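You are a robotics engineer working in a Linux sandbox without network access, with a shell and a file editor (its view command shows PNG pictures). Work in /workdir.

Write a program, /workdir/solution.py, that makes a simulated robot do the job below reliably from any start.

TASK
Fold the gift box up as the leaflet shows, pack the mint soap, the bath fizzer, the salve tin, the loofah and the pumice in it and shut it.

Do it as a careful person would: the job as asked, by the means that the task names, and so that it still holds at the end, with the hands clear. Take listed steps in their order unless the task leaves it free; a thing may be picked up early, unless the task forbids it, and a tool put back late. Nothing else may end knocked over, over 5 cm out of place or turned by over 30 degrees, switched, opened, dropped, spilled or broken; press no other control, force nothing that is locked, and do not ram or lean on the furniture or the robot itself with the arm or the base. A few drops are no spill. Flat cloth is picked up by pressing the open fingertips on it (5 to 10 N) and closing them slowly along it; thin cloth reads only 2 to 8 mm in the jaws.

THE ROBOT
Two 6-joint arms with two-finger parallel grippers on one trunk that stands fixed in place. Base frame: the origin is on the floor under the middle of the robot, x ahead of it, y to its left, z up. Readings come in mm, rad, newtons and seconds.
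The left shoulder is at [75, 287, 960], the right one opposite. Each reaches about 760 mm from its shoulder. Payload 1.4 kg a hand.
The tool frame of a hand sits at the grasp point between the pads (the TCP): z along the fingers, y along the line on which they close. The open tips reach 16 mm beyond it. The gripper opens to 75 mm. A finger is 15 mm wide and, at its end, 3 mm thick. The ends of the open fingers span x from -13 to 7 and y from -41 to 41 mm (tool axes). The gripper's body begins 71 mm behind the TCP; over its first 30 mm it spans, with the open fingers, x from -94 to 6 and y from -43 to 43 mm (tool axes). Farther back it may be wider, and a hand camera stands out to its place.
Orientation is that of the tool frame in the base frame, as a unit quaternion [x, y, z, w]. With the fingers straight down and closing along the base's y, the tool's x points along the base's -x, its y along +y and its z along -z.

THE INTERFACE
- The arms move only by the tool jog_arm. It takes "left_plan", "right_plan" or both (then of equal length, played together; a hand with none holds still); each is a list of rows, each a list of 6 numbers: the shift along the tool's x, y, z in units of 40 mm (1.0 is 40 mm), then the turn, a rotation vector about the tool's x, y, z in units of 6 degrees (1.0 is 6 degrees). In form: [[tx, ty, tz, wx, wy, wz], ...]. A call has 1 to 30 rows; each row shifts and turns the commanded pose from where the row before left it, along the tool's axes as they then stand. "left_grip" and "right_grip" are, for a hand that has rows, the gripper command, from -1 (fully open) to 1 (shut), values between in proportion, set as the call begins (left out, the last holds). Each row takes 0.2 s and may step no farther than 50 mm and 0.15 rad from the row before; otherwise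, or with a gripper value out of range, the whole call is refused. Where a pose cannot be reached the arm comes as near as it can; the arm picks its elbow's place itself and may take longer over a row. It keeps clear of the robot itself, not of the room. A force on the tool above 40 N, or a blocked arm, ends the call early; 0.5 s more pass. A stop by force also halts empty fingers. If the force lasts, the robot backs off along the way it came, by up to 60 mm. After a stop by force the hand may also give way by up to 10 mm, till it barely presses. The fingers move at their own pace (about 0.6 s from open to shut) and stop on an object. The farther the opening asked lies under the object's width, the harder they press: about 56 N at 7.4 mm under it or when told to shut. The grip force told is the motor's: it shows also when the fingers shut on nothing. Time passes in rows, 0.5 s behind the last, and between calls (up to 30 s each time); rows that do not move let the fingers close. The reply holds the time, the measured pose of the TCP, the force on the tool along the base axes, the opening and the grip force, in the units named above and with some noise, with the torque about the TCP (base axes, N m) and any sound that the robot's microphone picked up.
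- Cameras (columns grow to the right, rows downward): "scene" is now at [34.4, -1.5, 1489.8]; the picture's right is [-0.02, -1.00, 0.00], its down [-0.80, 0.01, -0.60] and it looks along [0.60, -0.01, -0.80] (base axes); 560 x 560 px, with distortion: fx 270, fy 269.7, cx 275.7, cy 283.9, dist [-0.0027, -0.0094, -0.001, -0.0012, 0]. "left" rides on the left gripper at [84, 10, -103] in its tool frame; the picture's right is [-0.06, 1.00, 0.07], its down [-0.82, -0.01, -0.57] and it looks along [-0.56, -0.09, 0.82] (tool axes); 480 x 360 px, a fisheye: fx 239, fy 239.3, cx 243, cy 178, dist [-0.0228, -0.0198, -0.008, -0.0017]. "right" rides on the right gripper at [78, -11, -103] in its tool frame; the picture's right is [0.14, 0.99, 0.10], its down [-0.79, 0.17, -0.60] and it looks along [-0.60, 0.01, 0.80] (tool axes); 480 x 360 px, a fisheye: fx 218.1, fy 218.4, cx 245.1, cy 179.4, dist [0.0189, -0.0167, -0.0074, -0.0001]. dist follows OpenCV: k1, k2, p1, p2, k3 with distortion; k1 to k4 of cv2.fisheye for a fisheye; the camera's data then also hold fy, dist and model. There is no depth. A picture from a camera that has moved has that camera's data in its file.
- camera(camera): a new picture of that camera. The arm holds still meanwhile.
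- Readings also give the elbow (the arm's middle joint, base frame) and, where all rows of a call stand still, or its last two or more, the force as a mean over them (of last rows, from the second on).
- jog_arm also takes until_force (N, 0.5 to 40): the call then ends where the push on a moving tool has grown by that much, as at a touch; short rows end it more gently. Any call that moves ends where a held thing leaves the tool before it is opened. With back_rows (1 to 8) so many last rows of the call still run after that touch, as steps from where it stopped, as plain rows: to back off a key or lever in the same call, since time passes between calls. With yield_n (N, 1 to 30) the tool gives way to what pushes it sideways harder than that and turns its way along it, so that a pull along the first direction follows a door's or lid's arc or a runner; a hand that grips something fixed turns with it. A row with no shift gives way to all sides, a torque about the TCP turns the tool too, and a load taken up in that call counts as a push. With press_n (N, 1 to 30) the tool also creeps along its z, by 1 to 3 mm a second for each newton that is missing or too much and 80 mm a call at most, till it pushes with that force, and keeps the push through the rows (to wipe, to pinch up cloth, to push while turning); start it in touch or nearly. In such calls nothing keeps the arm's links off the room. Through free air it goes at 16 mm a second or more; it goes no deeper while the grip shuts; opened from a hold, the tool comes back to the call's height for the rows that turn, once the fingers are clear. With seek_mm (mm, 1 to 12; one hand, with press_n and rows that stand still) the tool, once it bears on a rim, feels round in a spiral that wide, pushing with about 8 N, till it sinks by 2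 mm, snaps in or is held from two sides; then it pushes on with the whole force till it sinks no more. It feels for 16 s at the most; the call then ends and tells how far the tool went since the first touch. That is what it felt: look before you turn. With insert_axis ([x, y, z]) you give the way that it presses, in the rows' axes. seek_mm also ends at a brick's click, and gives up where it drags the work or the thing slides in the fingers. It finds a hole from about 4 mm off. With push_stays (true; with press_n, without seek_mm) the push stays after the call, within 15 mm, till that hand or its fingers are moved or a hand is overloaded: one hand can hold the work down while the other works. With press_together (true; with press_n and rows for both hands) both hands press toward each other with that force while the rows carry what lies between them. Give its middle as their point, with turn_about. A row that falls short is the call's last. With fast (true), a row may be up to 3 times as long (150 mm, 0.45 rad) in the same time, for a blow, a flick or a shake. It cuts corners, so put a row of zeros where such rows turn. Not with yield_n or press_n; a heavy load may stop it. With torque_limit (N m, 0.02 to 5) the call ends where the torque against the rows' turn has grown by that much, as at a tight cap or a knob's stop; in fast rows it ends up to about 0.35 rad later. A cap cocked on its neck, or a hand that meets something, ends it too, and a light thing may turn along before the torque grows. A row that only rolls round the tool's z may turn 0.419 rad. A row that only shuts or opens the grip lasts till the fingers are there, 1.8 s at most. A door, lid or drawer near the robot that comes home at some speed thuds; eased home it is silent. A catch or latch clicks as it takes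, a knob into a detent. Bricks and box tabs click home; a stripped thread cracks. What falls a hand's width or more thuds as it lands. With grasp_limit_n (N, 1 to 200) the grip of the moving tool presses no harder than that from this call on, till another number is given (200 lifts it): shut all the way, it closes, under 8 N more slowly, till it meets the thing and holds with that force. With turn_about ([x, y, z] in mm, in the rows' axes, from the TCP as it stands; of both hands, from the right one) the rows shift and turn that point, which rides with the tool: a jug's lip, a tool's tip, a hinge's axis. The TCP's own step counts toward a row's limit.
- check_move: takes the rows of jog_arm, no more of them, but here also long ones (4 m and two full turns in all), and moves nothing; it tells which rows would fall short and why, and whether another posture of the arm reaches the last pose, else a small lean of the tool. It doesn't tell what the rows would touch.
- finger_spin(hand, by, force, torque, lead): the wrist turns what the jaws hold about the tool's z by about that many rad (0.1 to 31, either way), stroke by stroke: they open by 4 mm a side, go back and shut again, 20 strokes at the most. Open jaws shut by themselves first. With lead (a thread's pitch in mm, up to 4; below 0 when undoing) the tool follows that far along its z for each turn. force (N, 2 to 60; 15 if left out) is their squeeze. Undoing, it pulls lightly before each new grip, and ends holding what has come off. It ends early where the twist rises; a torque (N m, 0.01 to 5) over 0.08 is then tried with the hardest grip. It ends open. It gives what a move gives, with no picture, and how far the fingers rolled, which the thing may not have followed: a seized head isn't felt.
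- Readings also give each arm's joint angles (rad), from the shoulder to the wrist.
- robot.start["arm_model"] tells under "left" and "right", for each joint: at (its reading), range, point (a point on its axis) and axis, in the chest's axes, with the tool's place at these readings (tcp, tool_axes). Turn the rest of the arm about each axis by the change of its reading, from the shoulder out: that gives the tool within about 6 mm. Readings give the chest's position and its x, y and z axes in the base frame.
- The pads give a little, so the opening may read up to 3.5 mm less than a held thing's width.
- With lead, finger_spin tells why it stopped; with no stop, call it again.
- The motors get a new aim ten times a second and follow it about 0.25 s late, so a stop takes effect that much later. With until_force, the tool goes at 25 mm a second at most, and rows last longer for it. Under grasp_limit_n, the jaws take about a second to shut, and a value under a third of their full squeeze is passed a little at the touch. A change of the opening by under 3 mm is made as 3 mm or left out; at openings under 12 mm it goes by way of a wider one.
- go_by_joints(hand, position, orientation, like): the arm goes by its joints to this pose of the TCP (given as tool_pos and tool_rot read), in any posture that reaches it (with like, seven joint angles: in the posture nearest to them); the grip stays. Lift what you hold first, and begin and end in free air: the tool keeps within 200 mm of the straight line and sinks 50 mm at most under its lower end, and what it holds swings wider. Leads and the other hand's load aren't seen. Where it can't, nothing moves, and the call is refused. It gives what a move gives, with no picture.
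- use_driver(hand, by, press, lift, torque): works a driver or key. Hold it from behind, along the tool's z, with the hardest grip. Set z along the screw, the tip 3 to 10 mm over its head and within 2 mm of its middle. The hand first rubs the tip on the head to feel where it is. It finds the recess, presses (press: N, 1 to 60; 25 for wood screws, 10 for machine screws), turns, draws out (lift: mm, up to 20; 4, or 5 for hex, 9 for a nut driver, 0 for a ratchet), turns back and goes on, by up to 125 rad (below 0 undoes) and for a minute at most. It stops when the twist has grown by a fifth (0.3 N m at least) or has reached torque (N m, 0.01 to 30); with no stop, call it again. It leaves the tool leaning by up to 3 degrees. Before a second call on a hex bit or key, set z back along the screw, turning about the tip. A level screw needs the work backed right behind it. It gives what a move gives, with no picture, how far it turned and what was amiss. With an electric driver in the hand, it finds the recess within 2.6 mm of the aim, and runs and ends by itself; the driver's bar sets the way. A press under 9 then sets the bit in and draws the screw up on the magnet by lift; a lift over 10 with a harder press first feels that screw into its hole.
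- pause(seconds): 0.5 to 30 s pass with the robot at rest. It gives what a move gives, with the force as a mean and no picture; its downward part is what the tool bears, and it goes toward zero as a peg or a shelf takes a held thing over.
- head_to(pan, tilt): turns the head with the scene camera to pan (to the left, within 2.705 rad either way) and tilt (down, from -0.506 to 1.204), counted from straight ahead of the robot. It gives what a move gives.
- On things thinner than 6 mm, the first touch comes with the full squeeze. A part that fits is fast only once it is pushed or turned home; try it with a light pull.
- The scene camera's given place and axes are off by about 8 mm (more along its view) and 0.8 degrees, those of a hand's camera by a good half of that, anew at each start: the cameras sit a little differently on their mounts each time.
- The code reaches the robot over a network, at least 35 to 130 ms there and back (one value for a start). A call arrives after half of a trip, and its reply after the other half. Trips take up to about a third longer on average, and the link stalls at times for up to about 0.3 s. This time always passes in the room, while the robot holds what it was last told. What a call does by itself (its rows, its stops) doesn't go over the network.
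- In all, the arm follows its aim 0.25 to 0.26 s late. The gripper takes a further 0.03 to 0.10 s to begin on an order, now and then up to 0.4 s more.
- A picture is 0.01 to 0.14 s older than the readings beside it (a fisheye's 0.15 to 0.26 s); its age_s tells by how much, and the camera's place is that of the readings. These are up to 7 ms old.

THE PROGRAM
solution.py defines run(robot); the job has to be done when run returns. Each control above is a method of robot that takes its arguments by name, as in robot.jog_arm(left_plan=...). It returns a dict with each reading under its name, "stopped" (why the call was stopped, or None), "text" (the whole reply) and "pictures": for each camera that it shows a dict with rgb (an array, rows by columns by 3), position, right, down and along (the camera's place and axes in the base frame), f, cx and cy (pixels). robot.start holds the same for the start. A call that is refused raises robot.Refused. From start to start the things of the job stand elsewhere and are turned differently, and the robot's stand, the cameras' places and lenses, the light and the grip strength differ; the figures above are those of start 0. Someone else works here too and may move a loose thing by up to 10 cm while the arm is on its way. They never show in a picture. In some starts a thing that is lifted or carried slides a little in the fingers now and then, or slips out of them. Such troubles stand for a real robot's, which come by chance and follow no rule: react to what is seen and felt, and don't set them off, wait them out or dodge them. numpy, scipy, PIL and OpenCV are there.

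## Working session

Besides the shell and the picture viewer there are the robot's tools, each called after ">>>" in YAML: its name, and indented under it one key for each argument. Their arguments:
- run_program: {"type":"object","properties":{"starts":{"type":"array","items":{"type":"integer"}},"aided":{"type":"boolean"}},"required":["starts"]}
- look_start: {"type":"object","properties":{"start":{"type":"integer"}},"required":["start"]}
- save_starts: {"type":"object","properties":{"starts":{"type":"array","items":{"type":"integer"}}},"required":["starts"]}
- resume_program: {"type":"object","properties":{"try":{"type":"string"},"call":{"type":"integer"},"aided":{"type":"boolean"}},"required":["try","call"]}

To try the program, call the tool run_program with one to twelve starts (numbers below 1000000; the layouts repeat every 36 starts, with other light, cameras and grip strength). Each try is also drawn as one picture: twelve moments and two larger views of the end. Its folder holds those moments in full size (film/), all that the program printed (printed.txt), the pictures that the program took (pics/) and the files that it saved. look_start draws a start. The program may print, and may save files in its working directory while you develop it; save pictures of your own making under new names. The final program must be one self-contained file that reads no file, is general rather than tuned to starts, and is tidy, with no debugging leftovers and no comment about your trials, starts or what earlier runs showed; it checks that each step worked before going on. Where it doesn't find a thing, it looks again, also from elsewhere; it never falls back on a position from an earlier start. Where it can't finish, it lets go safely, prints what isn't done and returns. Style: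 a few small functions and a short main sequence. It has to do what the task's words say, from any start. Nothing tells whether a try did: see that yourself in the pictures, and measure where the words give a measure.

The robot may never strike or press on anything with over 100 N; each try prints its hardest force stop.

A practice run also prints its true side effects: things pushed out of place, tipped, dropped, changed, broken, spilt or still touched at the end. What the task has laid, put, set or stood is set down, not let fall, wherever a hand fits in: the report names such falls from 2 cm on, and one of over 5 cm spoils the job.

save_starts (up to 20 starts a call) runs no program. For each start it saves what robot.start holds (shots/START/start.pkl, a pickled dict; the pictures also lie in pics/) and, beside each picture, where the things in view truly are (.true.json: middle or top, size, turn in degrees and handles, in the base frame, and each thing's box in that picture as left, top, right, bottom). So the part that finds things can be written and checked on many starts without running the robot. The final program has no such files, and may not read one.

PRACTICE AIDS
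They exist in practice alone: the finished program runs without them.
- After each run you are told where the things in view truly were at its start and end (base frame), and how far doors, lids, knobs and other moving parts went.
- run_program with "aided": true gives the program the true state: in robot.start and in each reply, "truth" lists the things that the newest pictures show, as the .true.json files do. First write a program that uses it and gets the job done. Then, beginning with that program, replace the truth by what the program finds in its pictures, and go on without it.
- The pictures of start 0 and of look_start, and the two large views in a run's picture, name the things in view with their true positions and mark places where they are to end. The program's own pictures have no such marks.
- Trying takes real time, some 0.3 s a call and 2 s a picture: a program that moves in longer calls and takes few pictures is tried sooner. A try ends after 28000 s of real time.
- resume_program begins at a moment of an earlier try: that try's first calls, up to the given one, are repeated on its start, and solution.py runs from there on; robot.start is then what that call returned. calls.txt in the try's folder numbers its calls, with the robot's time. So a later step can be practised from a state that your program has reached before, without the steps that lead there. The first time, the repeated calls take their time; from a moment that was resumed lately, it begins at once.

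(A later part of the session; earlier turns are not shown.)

View /tmp/a.png

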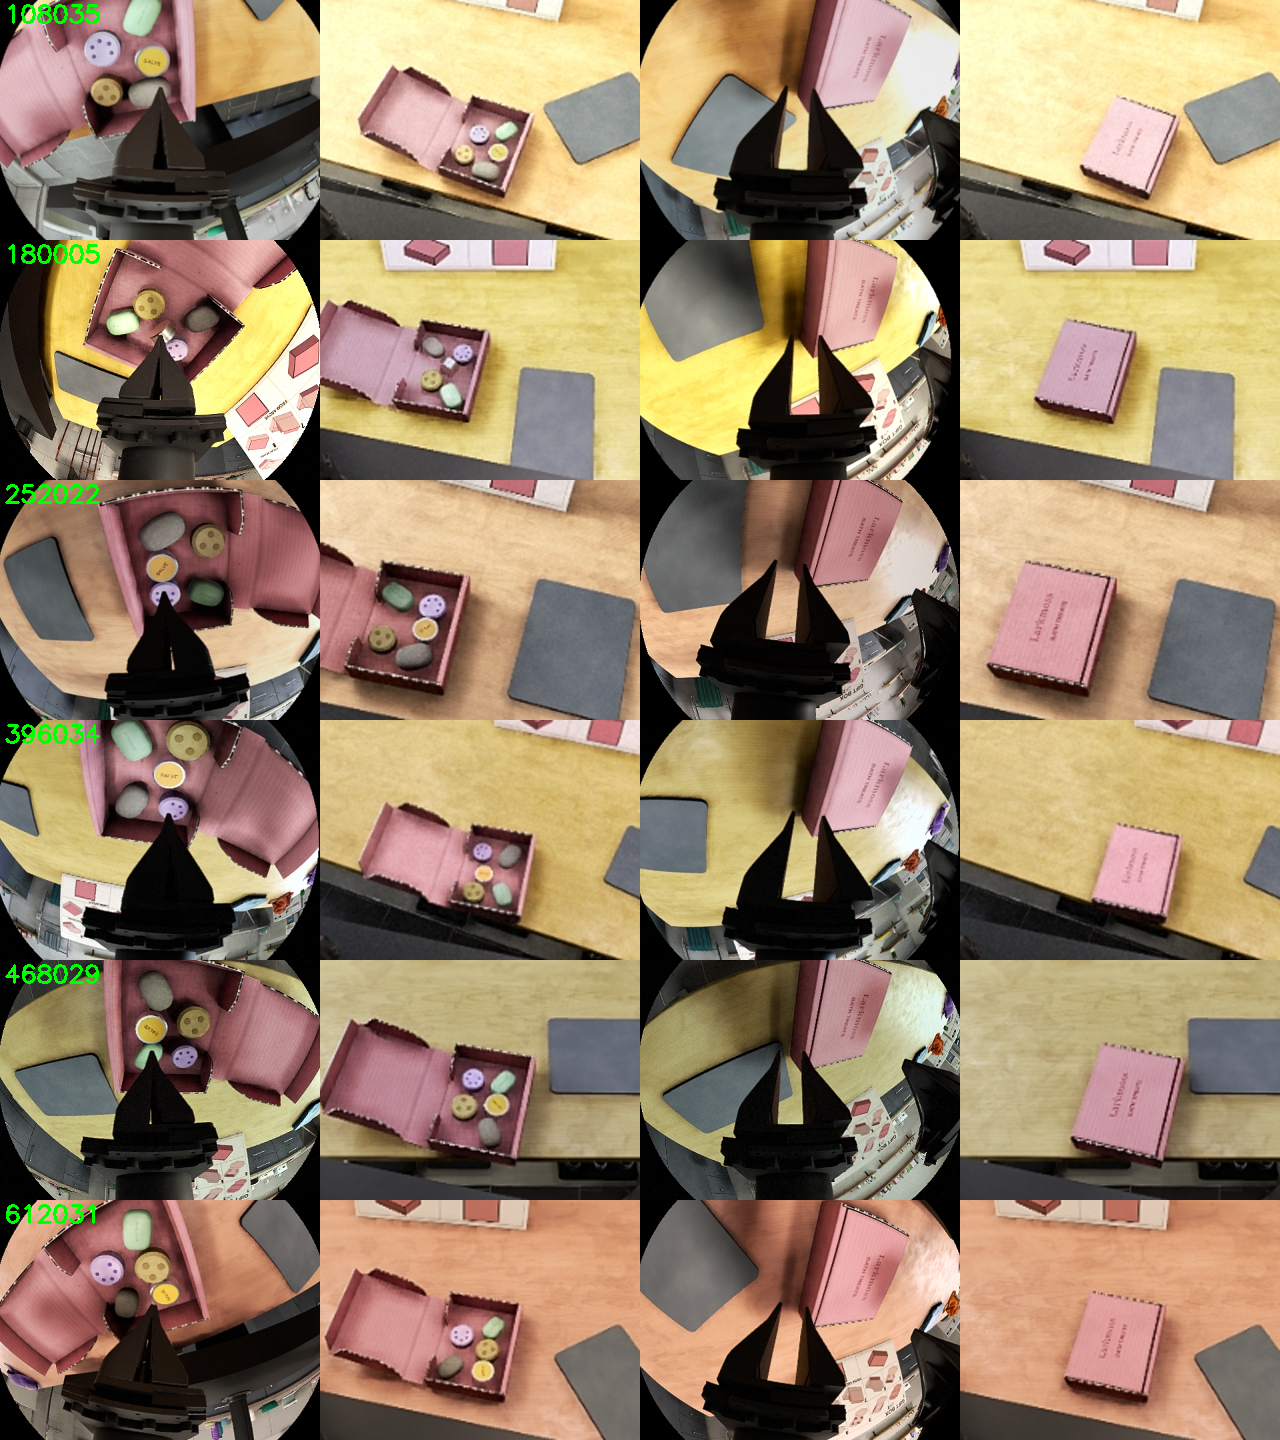

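```bash
cd /workdir && cmp solution.py final_v4.py && echo same && python3 -m py_compile solution.py && wc -l solution.py && grep -nE "open\(|imwrite|imread|pickle|np\.(load|save)|truth|\.save\(" solution.py; grep -niE "start [0-9]|trial|earlier run|layout|debug" solution.py; grep -n "print(" solution.py; ls -d */131_180005* 2>/dev/null; cat dev/M
```

```text
same
1962 solution.py
1960:        print(f"Not done, as {trouble}: {', '.join(steps)}.")
#!/usr/bin/env python3
# montage of an unaided run's pictures: run first last (negative indices)
import sys,glob,cv2,numpy as np
a=sys.argv[1]; d=glob.glob(f'/workdir/runs/{a.split("_")[0]}_start{a.split("_")[1]}')[0]
P=sorted(glob.glob(d+'/pics/*.png'),key=lambda f:int(f.split('/')[-1].split('_')[0]))[int(sys.argv[2]):int(sys.argv[3]) or None]; o=[]
for f in P:
    im=cv2.imread(f); im=im[180:360,150:390] if 'scene' in f else im
    im=cv2.resize(im,(320,240),interpolation=cv2.INTER_CUBIC); cv2.putText(im,f.split('/')[-1][:-4],(4,18),0,0.6,(0,255,0),2); o.append(im)
o+=[0*o[0]]*(-len(o)%4); cv2.imwrite('/tmp/a.png',np.vstack([np.hstack(o[i:i+4]) for i in range(0,len(o),4)]))
```

```bash
cd /workdir && tail -90 solution.py
```

```text
    """Learn an arm's and its camera's errors from three looks at the blank."""
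    s, (_, middle) = SIDE[hand], rig.belief.box()
    toward = (middle - SHOULDER[hand]) * (1, 1, 0)
    near = middle - unit(toward) * max(np.linalg.norm(toward) - 480, 0)
    for x, y, z, *orientation in ((-10, 0, 130, -20, 0, 0), (0, 40, 70, -80, 10, 0), (0, 70, 70, 0, 5, -30)):
        place = vec(max(near[0], 330), *near[1:]) + (x, s * y, z)
        rig.travel(hand, Aim(place, hand_turn(*vec(*orientation) * (s, 1, s))), BASE, speed=220)
        rig.belief.see_box(rig.picture(hand))
    rig.park(hand)


def survey(rig):
    """Search the whole work area for the blank, then map the free room round it."""
    rig.move({hand: [PARK[hand]] for hand in SIDE}, frame=BASE)
    rig.belief.reset("box", SEARCH_MIDDLE, (10, 10, 8, 2))
    rig.overview(lost=True)
    for hand in SIDE:
        calibrate(rig, hand)
    view = rig.overview()
    rig.table = Table(rig.belief, view)


def outcomes_of_stop(name, folds):
    """How the box may be folded after the work on a panel was broken off."""
    if name in ("front", "top"):
        return [{}, FLAT] if folds["front"] < 70 else [{}]
    return [{}, *({name: (angle, 12)} for angle in (25, 55, 85))] + [AJAR, CLOSED] * (name == "lid")


def work_on(rig, stage, panels):
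    """Make a stage's next move on the handiest of some panels."""
    folds = rig.belief.folds()
    later = ([after.ways(name) for after in STAGES[STAGES.index(stage) + 1:] for name in after.panels if name != "top"] + [pack_ways()])[:3]
    name = max(panels, key=lambda name: min(leeways_here(rig, stage.ways(name, folds)).max(), ENOUGH))
    try:
        perform(rig, name, [stage.ways(name, folds), *map(stage.ways, sorted(panels, key=name.__ne__)), *later], stage.front)
    except Stopped:
        recover(rig, outcomes_of_stop(name, rig.belief.folds()))


def fold(rig, stage):
    """Work on a stage's panels until each is seen to stand at its angle by itself; a lost crease is made again."""
    for _ in range(4 + 6 * len(stage.panels)):
        folds = rig.belief.folds()
        left = [name for name, least in stage.panels.items() if folds[name] < least]
        if not left:
            return
        work_on(rig, next(due for due in STAGES if folds[left[0]] < due.panels.get(left[0], -180)), left)
    raise Unfinished("the card does not stay folded")


def fill(rig):
    """Stand the box where it can be packed and shut, and pack it."""
    steps = [shut_ways("lid"), pack_ways()]
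    if not rig.packed:
        bring_box(rig, steps, FRONT_WALL)
        make_room(rig, steps, FRONT_WALL)
    pack(rig)


def persist(rig, step):
    """Carry a step through, taking it up again after a stop."""
    for _ in range(3):
        try:
            return step(rig)
        except Stopped:
            recover(rig)
    raise Unfinished("the hands are stopped again and again")


def withdraw(rig):
    for action in (rig.let_go, *[partial(rig.park, hand) for hand in SIDE]):
        with suppress(Stopped):
            action()


def run(robot):
    rig = Rig(robot)
    steps = {"find the blank": survey,
             **{stage.task: partial(fold, stage=stage) for stage in FOLDING},
             "pack the treats": fill,
             SHUTTING.task: partial(fold, stage=SHUTTING)}
    try:
        for task in list(steps):
            persist(rig, steps[task])
            del steps[task]
    except (Unfinished, robot.Refused) as trouble:
        print(f"Not done, as {trouble}: {', '.join(steps)}.")
    finally:
        withdraw(rig)
```

```bash
cd /workdir && d=runs/131_start180005; ls $d; ls $d/pics | grep png | sort -n | tail -44 | tr '\n' ' '; echo; grep -n -i "stop" $d/calls.txt | cut -c1-260 | head; wc -l $d/calls.txt; dev/M 131_180005 -32 0
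```

```text
calls.txt
film
film.png
pics
printed.txt
solution.py
753_left.png 765_left.png 768_scene.png 772_left.png 782_left.png 785_scene.png 789_left.png 799_left.png 802_scene.png 806_left.png 817_left.png 820_scene.png 824_left.png 833_left.png 836_scene.png 838_scene.png 842_left.png 846_left.png 855_left.png 864_left.png 867_scene.png 871_left.png 875_left.png 885_left.png 896_left.png 899_scene.png 903_left.png 907_left.png 916_left.png 924_left.png 927_scene.png 931_left.png 935_left.png 948_left.png 961_left.png 964_scene.png 968_left.png 972_left.png 981_left.png 989_left.png 992_scene.png 996_right.png 1019_right.png 1023_scene.png 
982 runs/131_start180005/calls.txt
```

View /tmp/a.png

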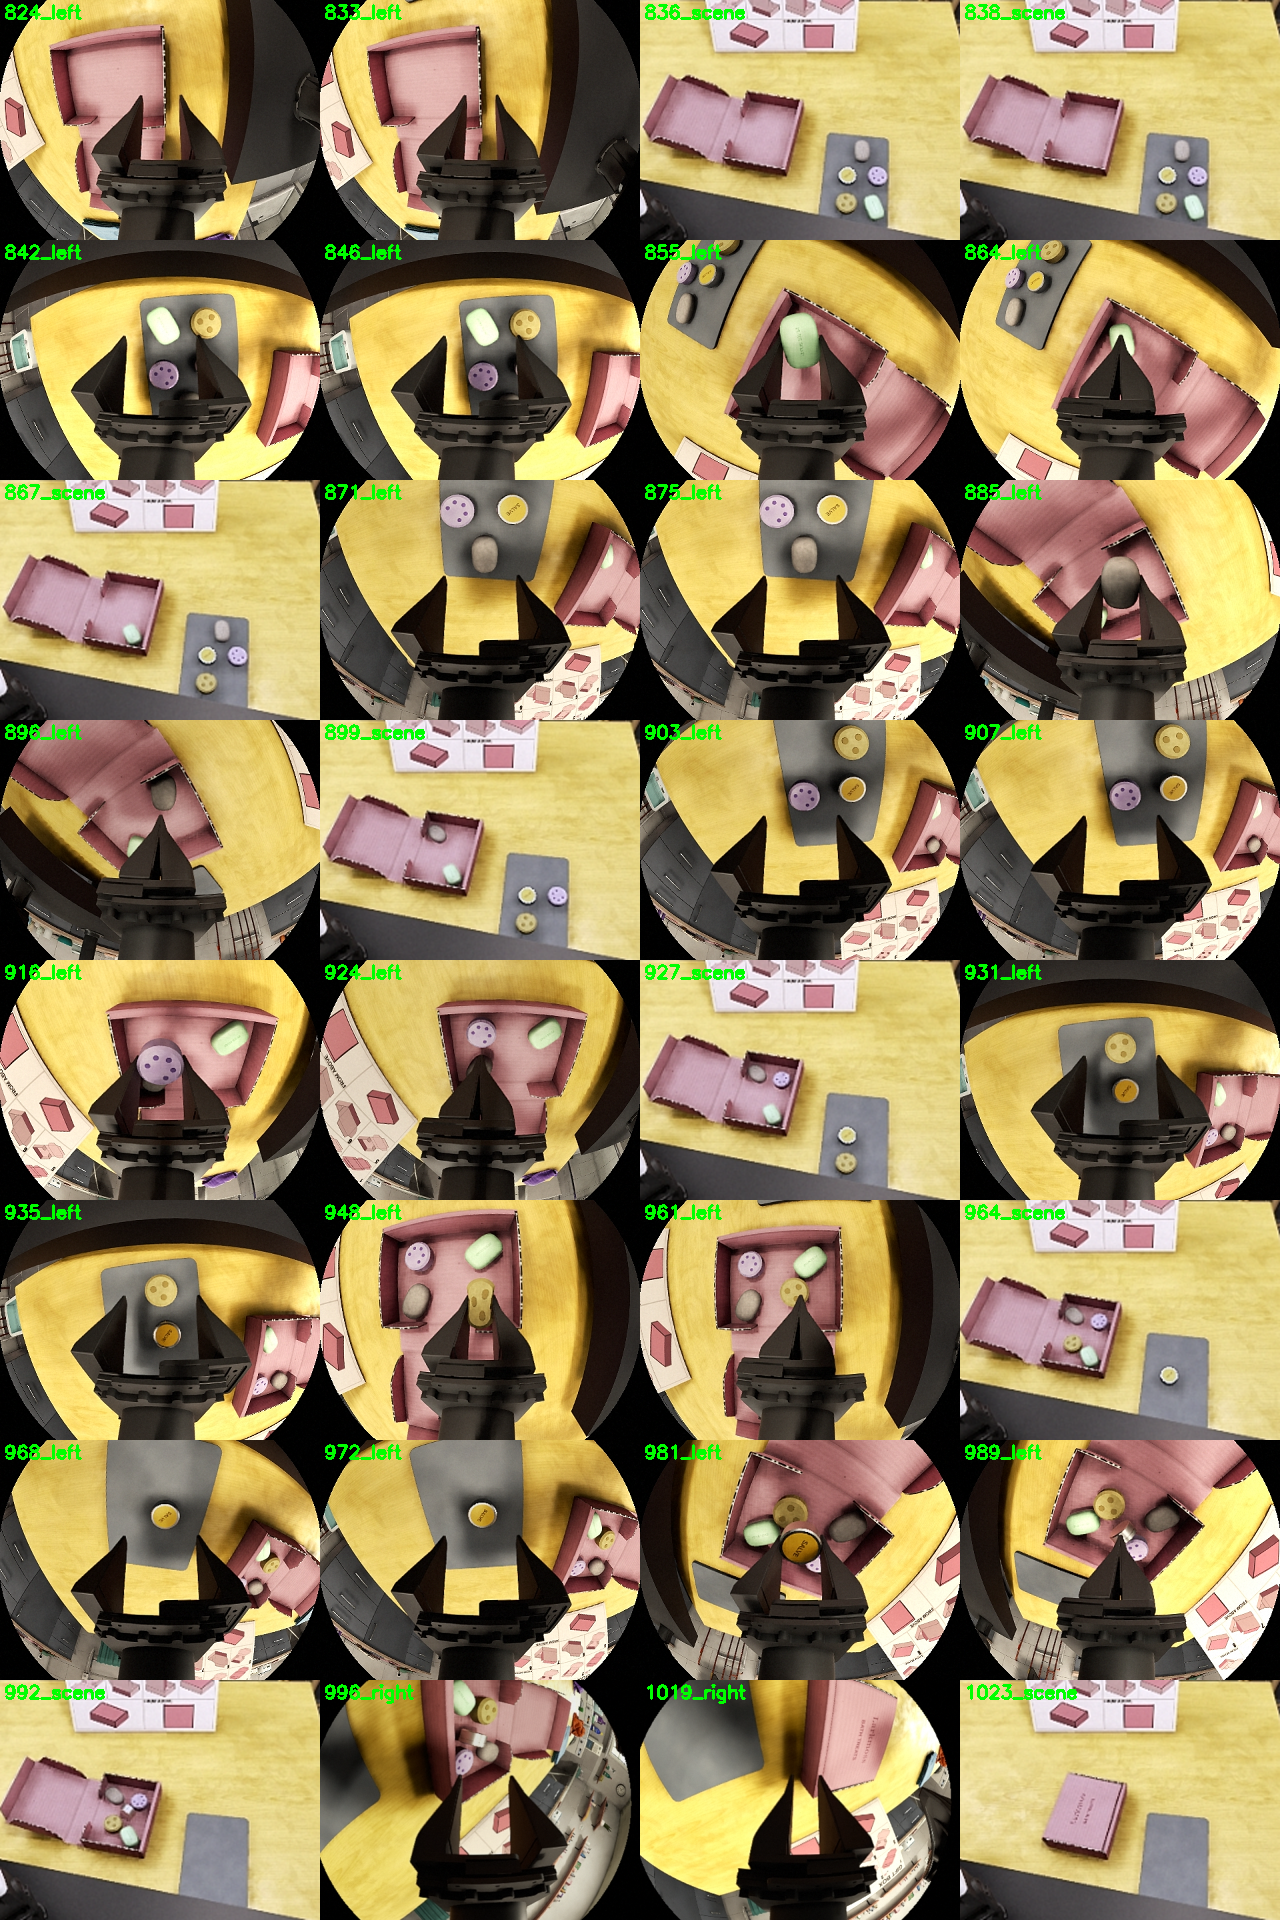

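```bash
cd /workdir && d=runs/131_start180005; tail -62 $d/calls.txt | head -30 | cut -c1-200; cat $d/printed.txt | head; sed -n '1,400p' dev/pack.py
```

```text
921 1407.3 s jog_arm
922 1408.4 s pause
923 1408.4 s camera
924 1420.8 s jog_arm
925 1421.6 s go_by_joints
926 1422.6 s pause
927 1422.7 s camera
928 1430.8 s jog_arm
929 1431.6 s go_by_joints
930 1432.6 s pause
931 1432.7 s camera
932 1433.8 s jog_arm
933 1434.6 s jog_arm
934 1435.4 s jog_arm
935 1438.4 s jog_arm
936 1439.4 s jog_arm
937 1440.1 s jog_arm
938 1443.1 s jog_arm
939 1444.2 s pause
940 1444.2 s camera
941 1445.7 s jog_arm
942 1446.7 s jog_arm
943 1447.6 s jog_arm
944 1448.8 s jog_arm
945 1452.3 s jog_arm
946 1453.1 s jog_arm
947 1454.2 s pause
948 1454.2 s camera
949 1457.0 s jog_arm
950 1458.0 s pause


GRASP = vec(0, 0, 6)
WIDEST_TREAT = 57
EASY_REACH = 580
CERTAIN = 9.0
FRONT_WALL = -76
PLACES = np.array(list(product(np.arange(-33, 48, 4), np.arange(-60, 61, 4), [CARD])))


def finger_points(aim, opening):
    return (finger_edges(opening).reshape(-1, 3) - aim.point) @ aim.R.T + aim.place


def clearance(points, treats):
    """How far sets of points keep from the treats and from the box's walls."""
    u, v, w = np.moveaxis(points, -1, 0)
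    rooms = [np.maximum(abs(np.maximum(abs(u - 1) - 74, abs(v) - 98)) - 4, w - 54)]
    rooms += [np.maximum(treat.room(points), w - treat.place[2] - 26) for treat in treats]
    return np.min(rooms, (0, -1))


def treat_grip(place, yaw, ahead, aside):
    return Aim(place + (0, 0, 13 + abs(aside) / 2), hand_turn(yaw, ahead, aside), point=GRASP)


def reach_left(rig, hand, aim, shifts):
    """What the arm has to spare at an aim and above it, for each of some shifts."""
    box_R, box_p = rig.belief.box()
    p, R = aim.pose(box_R, box_p)
    p, nearest, R = p + shifts @ box_R.T, (finger_edges(OPEN) @ R[0]).min(), np.broadcast_to(R, (len(shifts), 3, 3))
    return np.min([p[:, 0] + nearest - PLATE_FRONT - 15, *(rig.belief.slack(hand, p + (0, 0, lift), R) for lift in (0, 65))], 0) - 4


def best_pick(rig, hand, lean, treat, others):
    """The score and the aim of the best grip with a lean; an oblong treat is best taken across."""
    def rated(skew):
        aim = treat_grip(treat.place, treat.heading + skew, *lean)
        reach, size = reach_left(rig, hand, aim, np.zeros((1, 3)))[0], span(treat, aim)
        room = clearance(finger_points(aim, size + 20), others)
        return min(reach, 6, 3 * reach) + min(room, 4) - (size - treat.width) / 2 - awkward, aim

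    awkward = np.abs(lean) @ (0.13, 0.25) + (hand == "left")
    return max(map(rated, range(0, 360, 15)), key=lambda pick: pick[0])


def span(treat, aim):
    """The treat's size between the fingers."""
    return treat.width + (treat.length - treat.width) * abs(aim.R[:, 1] @ turn("z", treat.heading)[:, 0])


def best_put(rig, hand, lean, treat, lengthwise):
    """The score and the aim of the best free place in the box, corners first, and the treat as it will lie there."""
    def rated(yaw):
        aim, heading = treat_grip(vec(0, 0, 0), yaw, *lean), yaw + 90 * lengthwise
        end = turn("z", heading)[:, 0] * (treat.length - treat.width) / 2
        fits = (abs(PLACES - (7, 0, 0)) + abs(end) + treat.width / 2 <= (58, 78, 99)).all(1)
        fingers = finger_points(aim, (treat.length if lengthwise else treat.width) + 8)
        rooms = [clearance(PLACES[:, None] + fingers, rig.packed), reach_left(rig, hand, aim, PLACES)]
        rooms += [other.room(PLACES + way * end) - treat.width / 2 + 3 for other in rig.packed for way in (1, -1)]
        room, last = np.min(rooms, 0), len(rig.packed) == TREAT_COUNT - 1
        score = room.clip(max=5) + (0.5 * room.clip(0, 16) if last else 0.08 * abs(PLACES - (7, 0, 0)).sum(1)) - 99 * ~fits
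        place = PLACES[score.argmax()]
        return score.max(), aim.shifted(*place), Treat(place, heading, treat.length, treat.width)

    return max(map(rated, range(0, 360, 15)), key=lambda put: put[0])


def plan_packing(rig, treat, others):
    """The hand, the aims for picking and putting and the treat's place in the box; the hand keeps its lean, so the treat stays level."""
    best = (-np.inf,)
    for ahead, aside, hand in product((0, 10, -10, 20, -20, 30, -30), (0, 8, -8), ("right", "left")):
        score, pick = best_pick(rig, hand, (ahead, aside), treat, [*others, *rig.packed])
        if score + 13 > best[0]:
            lengthwise = span(treat, pick) > treat.width + 0.9 * (treat.length - treat.width)
            more, put, laid = best_put(rig, hand, (ahead, aside), treat, lengthwise)
            if score + more > best[0]:
                best = (score + more, hand, pick, put, laid)
    return best[1:]


def plan_drawing_near(rig, treat, others):
    """The like for only moving a far treat to the near part of its board."""
    R, p = rig.belief.box()
    middle = vec(*rig.table.board[:2], p[2] + BOARD_HEIGHT)
    place = R.T @ (middle + 45 * unit((SHOULDER["right"] - middle) * (1, 1, 0)) - p)
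    _, pick = max((best_pick(rig, "right", (ahead, 0), treat, others) for ahead in (25, 32, 38, 43)), key=lambda pick: pick[0])
    return "right", pick, pick.shifted(*(place - treat.place)), None


def beyond_reach(rig, treat, hands=SIDE):
    """How much too far off a treat lies for any of some hands to take it with little lean."""
    R, p = rig.belief.box()
    return max(min(np.linalg.norm((R @ treat.place + p - SHOULDER[hand])[:2]) for hand in hands) - EASY_REACH, 0)


def seen_treats(rig, view, middle, reach, least):
    """The treats that a picture shows clearly enough round a place, in the box's frame, each on the level it lies on."""
    (R, p), eye = rig.belief.box(), rig.belief.camera(view)[1]
    treats = spot_treats(rig.belief, view, R @ vec(*middle[:2], BOARD_HEIGHT) + p, reach, 2 if reach > 200 else 1.5)
    for treat in treats:
        on_board = (abs((treat.place - (*rig.table.board[:2], 0)) @ turn("z", rig.table.board[2]))[:2] < BOARD.max(0)).all()
        ray = treat.place + (0, 0, TREAT_HEIGHT) - eye
        treat.place = R.T @ (treat.place - (0 if on_board else BOARD_HEIGHT - 2) * ray / ray[2] - p)
        treat.heading -= rig.belief.get("box")[3]
        treat.score += 0.1 * on_board
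    return sorted((treat for treat in treats if treat.score > least), key=lambda treat: -treat.score)


def overlaps(treat, others):
    return sum(other.room(treat.place) < 0 for other in others)


def unknown(treats, known=(), inside=False):
    """Those of some treats, inside or else outside the box, that are none of the known ones."""
    return [treat for treat in treats if not overlaps(treat, known) and (abs(treat.place[:2]) < (85, 105)).all() == inside]


def loose_treats(rig, view, failed):
    """The treats outside the box, seen from the head or else with a hand's camera; untried, near and big ones first."""
    rig.table.find_board(rig.belief, view)
    R, p = rig.belief.box()
    board = R.T @ (vec(*rig.table.board[:2], p[2]) - p)
    treats = unknown(seen_treats(rig, view, 0.6 * board, 380, 0.63))
    for share in (1, 0.5, 0):
        if not unknown(treats, failed):
            rig.travel("right", Aim(p + R @ (share * board) + (40, 0, 150), DOWN), BASE, grip=OPEN)
            treats += unknown(seen_treats(rig, rig.picture("right"), share * board, 170, 0.66), treats)
    likeliest = sorted(treats, key=partial(overlaps, others=failed))[:TREAT_COUNT - len(rig.packed)]
    return sorted(likeliest, key=lambda treat: (overlaps(treat, failed), beyond_reach(rig, treat), -treat.length))


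def look_into(rig, hand, yaw):
    rig.park(OTHER[hand])
    rig.approach(hand, Aim((15, 0, 100), hand_turn(yaw, 12)))
    return rig.picture(hand)


def pack_ways(hands=("right",)):
    return [partial(look_into, hand=hand, yaw=yaw) for hand, yaw in product(hands, (-30, 0, 30, 60, -90))]


def bring_near(rig, treat):
    """Carry the box nearer if it is out of reach of the hands that can take a treat; tells whether it was moved."""
    ways = pack_ways(["right"] if beyond_reach(rig, treat, ["left"]) else SIDE)
    return leeways_here(rig, ways).max() < 0 and bring_box(rig, [ways, shut_ways("lid")], FRONT_WALL)


def slipped_in(rig):
    """The treats that lie in the box without having been set down there."""
    ways = pack_ways(("right", "left"))
    view = ways[leeways_here(rig, ways).argmax()](rig)
    return unknown(seen_treats(rig, view, np.zeros(3), 80, 0.66), rig.packed, inside=True)


def turned_up(rig, before, after, treat):
    """Where a lost treat has landed, on whichever face: the small patch, besides its old place, whose colour has changed."""
    R, p = rig.belief.box()
    old, new = (from_above(rig.belief, view, MAP, p[2] + TREAT_HEIGHT) for view in (before, after))
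    change = np.interp(np.ptp(new - old, axis=-1) + 0.15 * abs(new - old).max(-1), (12, 60), (0, 1))
    change = cv2.morphologyEx(change, cv2.MORPH_OPEN, disc(1)) * (rig.table.inside > 0)
    places = (np.insert(MAP, 2, p[2] + BOARD_HEIGHT, -1) - p) @ R
    likely = cv2.GaussianBlur(change * np.interp(treat.room(places), (4, 16, 420, 440), (0.2, 1, 1, 0)), (0, 0), 3)
    place = places[np.unravel_index(likely.argmax(), likely.shape)]
    return [Treat(place, 0, 50, 50, CERTAIN)] if likely.max() > 0.06 and change.sum() < 500 else []


def take_up(rig, hand, pick, size, others):
    """Take a treat with a gentle grip and lift it over the others."""
    spare = np.clip(clearance(finger_points(pick, size + 20), others) - 6, 0, 8)
    rig.go(hand, pick.shifted(0, 0, 28), grip=size + 20 + 2 * spare)
    rig.settle(hand)
    rig.go(hand, pick)
    rig.check_place(hand, 10)
    rig.grip(hand, SHUT, 10)
    rig.check(hand, 12, size + 6)
    rig.go(hand, pick.shifted(0, 0, 32))


def set_down(rig, hand, put, size):
    """Let go of a treat on the box's floor, widely if it was squashed, and feel that the fingers come up empty."""
    squashed = rig.opening(hand) < 0.6 * size
    for opening in (WIDEST_TREAT + 7 if squashed else rig.opening(hand) + 9, OPEN):
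        rig.go(hand, put.shifted(0, 0, 28))
        rig.settle(hand)
        rig.go(hand, put, speed=80)
        rig.check(hand, 12, size + 6)
        rig.grip(hand, opening)
        rig.go(hand, put.shifted(0, 0, 64))
        rig.grip(hand, SHUT, 10)
        if rig.opening(hand) < 8:
            return rig.go(hand, put.shifted(0, 0, 90))
    raise Unfinished("a treat sticks to the fingers")


def sight(rig, treat, others):
    """Look at a treat closely, last from over the grip that will take it; gives the plan for moving it."""
    sightings = int(treat.score == CERTAIN)
    for _ in range(2):
        hand, pick, put, laid = (plan_drawing_near if beyond_reach(rig, treat) else plan_packing)(rig, treat, others)
        rig.park(OTHER[hand])
        rig.travel(hand, pick.shifted(*(vec(0, 0, 40) - 40 * pick.R[:, 2])), grip=OPEN, speed=220, grasp_limit_n=200)
        rig.resync(hand)
        for near in seen_treats(rig, rig.picture(hand), treat.place, 22, 0.58)[:1]:
            pick, treat, sightings = pick.shifted(*(near.place - treat.place)), near, sightings + 1
    if not sightings:
        raise Stopped("the treat is not there")
    return treat, hand, pick, put, laid


def transfer(rig, others, treat, hand, pick, put, laid):
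    """Move a treat as planned, or lay it back if the box has gone; note where it lies in the box."""
    size = span(treat, pick)
    take_up(rig, hand, pick, size, others)
    if not laid:
        return set_down(rig, hand, put, size)
    rig.go(hand, pick.shifted(0, 0, 67 - treat.place[2]))
    rig.travel(hand, put.shifted(0, 0, 64))
    if not rig.confirm(hand):
        rig.travel(hand, pick.shifted(0, 0, 64))
        return set_down(rig, hand, pick, size)
    set_down(rig, hand, put, size)
    seen = unknown(seen_treats(rig, rig.picture(hand), laid.place, 36, 0.66), rig.packed, inside=True)
    laid.place = seen[0].place if seen else laid.place
    rig.packed.append(laid)
    rig.doubted = False


def pack(rig):
    """Put the treats in the box; one that is missing after a failed try has fallen, into the box or beside it."""
    failed, fallen = [], []
    for _ in range(4 * TREAT_COUNT):
        view = rig.overview()
        if len(rig.packed) >= TREAT_COUNT:
            return
        treats = loose_treats(rig, view, failed)
        if treats and not fallen and bring_near(rig, treats[0]):
            view = rig.overview()
            treats = loose_treats(rig, view, failed)
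        if failed and len(unknown(treats, fallen)) + len(rig.packed) < TREAT_COUNT:
            treats = unknown(fallen) + unknown(treats, fallen)
            rig.packed += [] if unknown(fallen) else (slipped_in(rig) + fallen)[:1]
        try:
            fallen = []
            if treats:
                transfer(rig, treats[1:], *sight(rig, treats[0], treats[1:]))
        except Stopped:
            failed.append(treats[0])
            fallen = turned_up(rig, view, recover(rig), treats[0])
    raise Unfinished(f"only {len(rig.packed)} of the {TREAT_COUNT} treats are in the box")
```

```bash
cd /workdir && python3 -c "
import cv2,numpy as np
d='runs/131_start180005/pics/'
o=[cv2.resize(cv2.imread(d+n)[0:280,80:420],None,fx=2,fy=2,interpolation=cv2.INTER_CUBIC) for n in ('981_left.png','989_left.png')]
cv2.imwrite('/tmp/b.png',np.hstack(o))"
```

```text
(no output)
```

View /tmp/b.png

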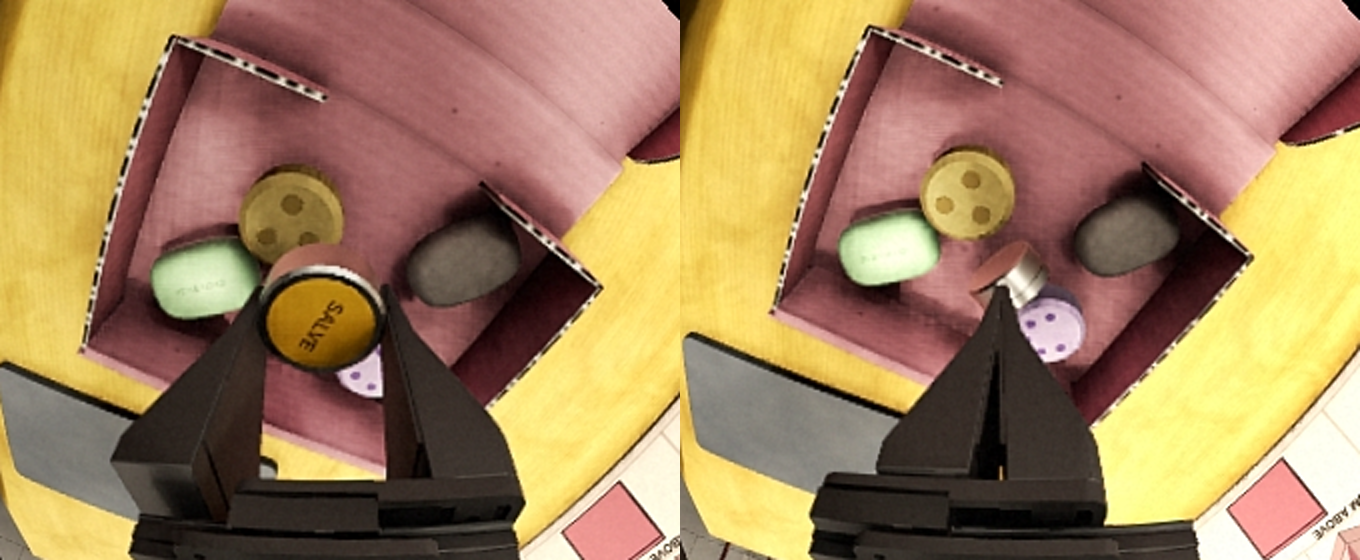

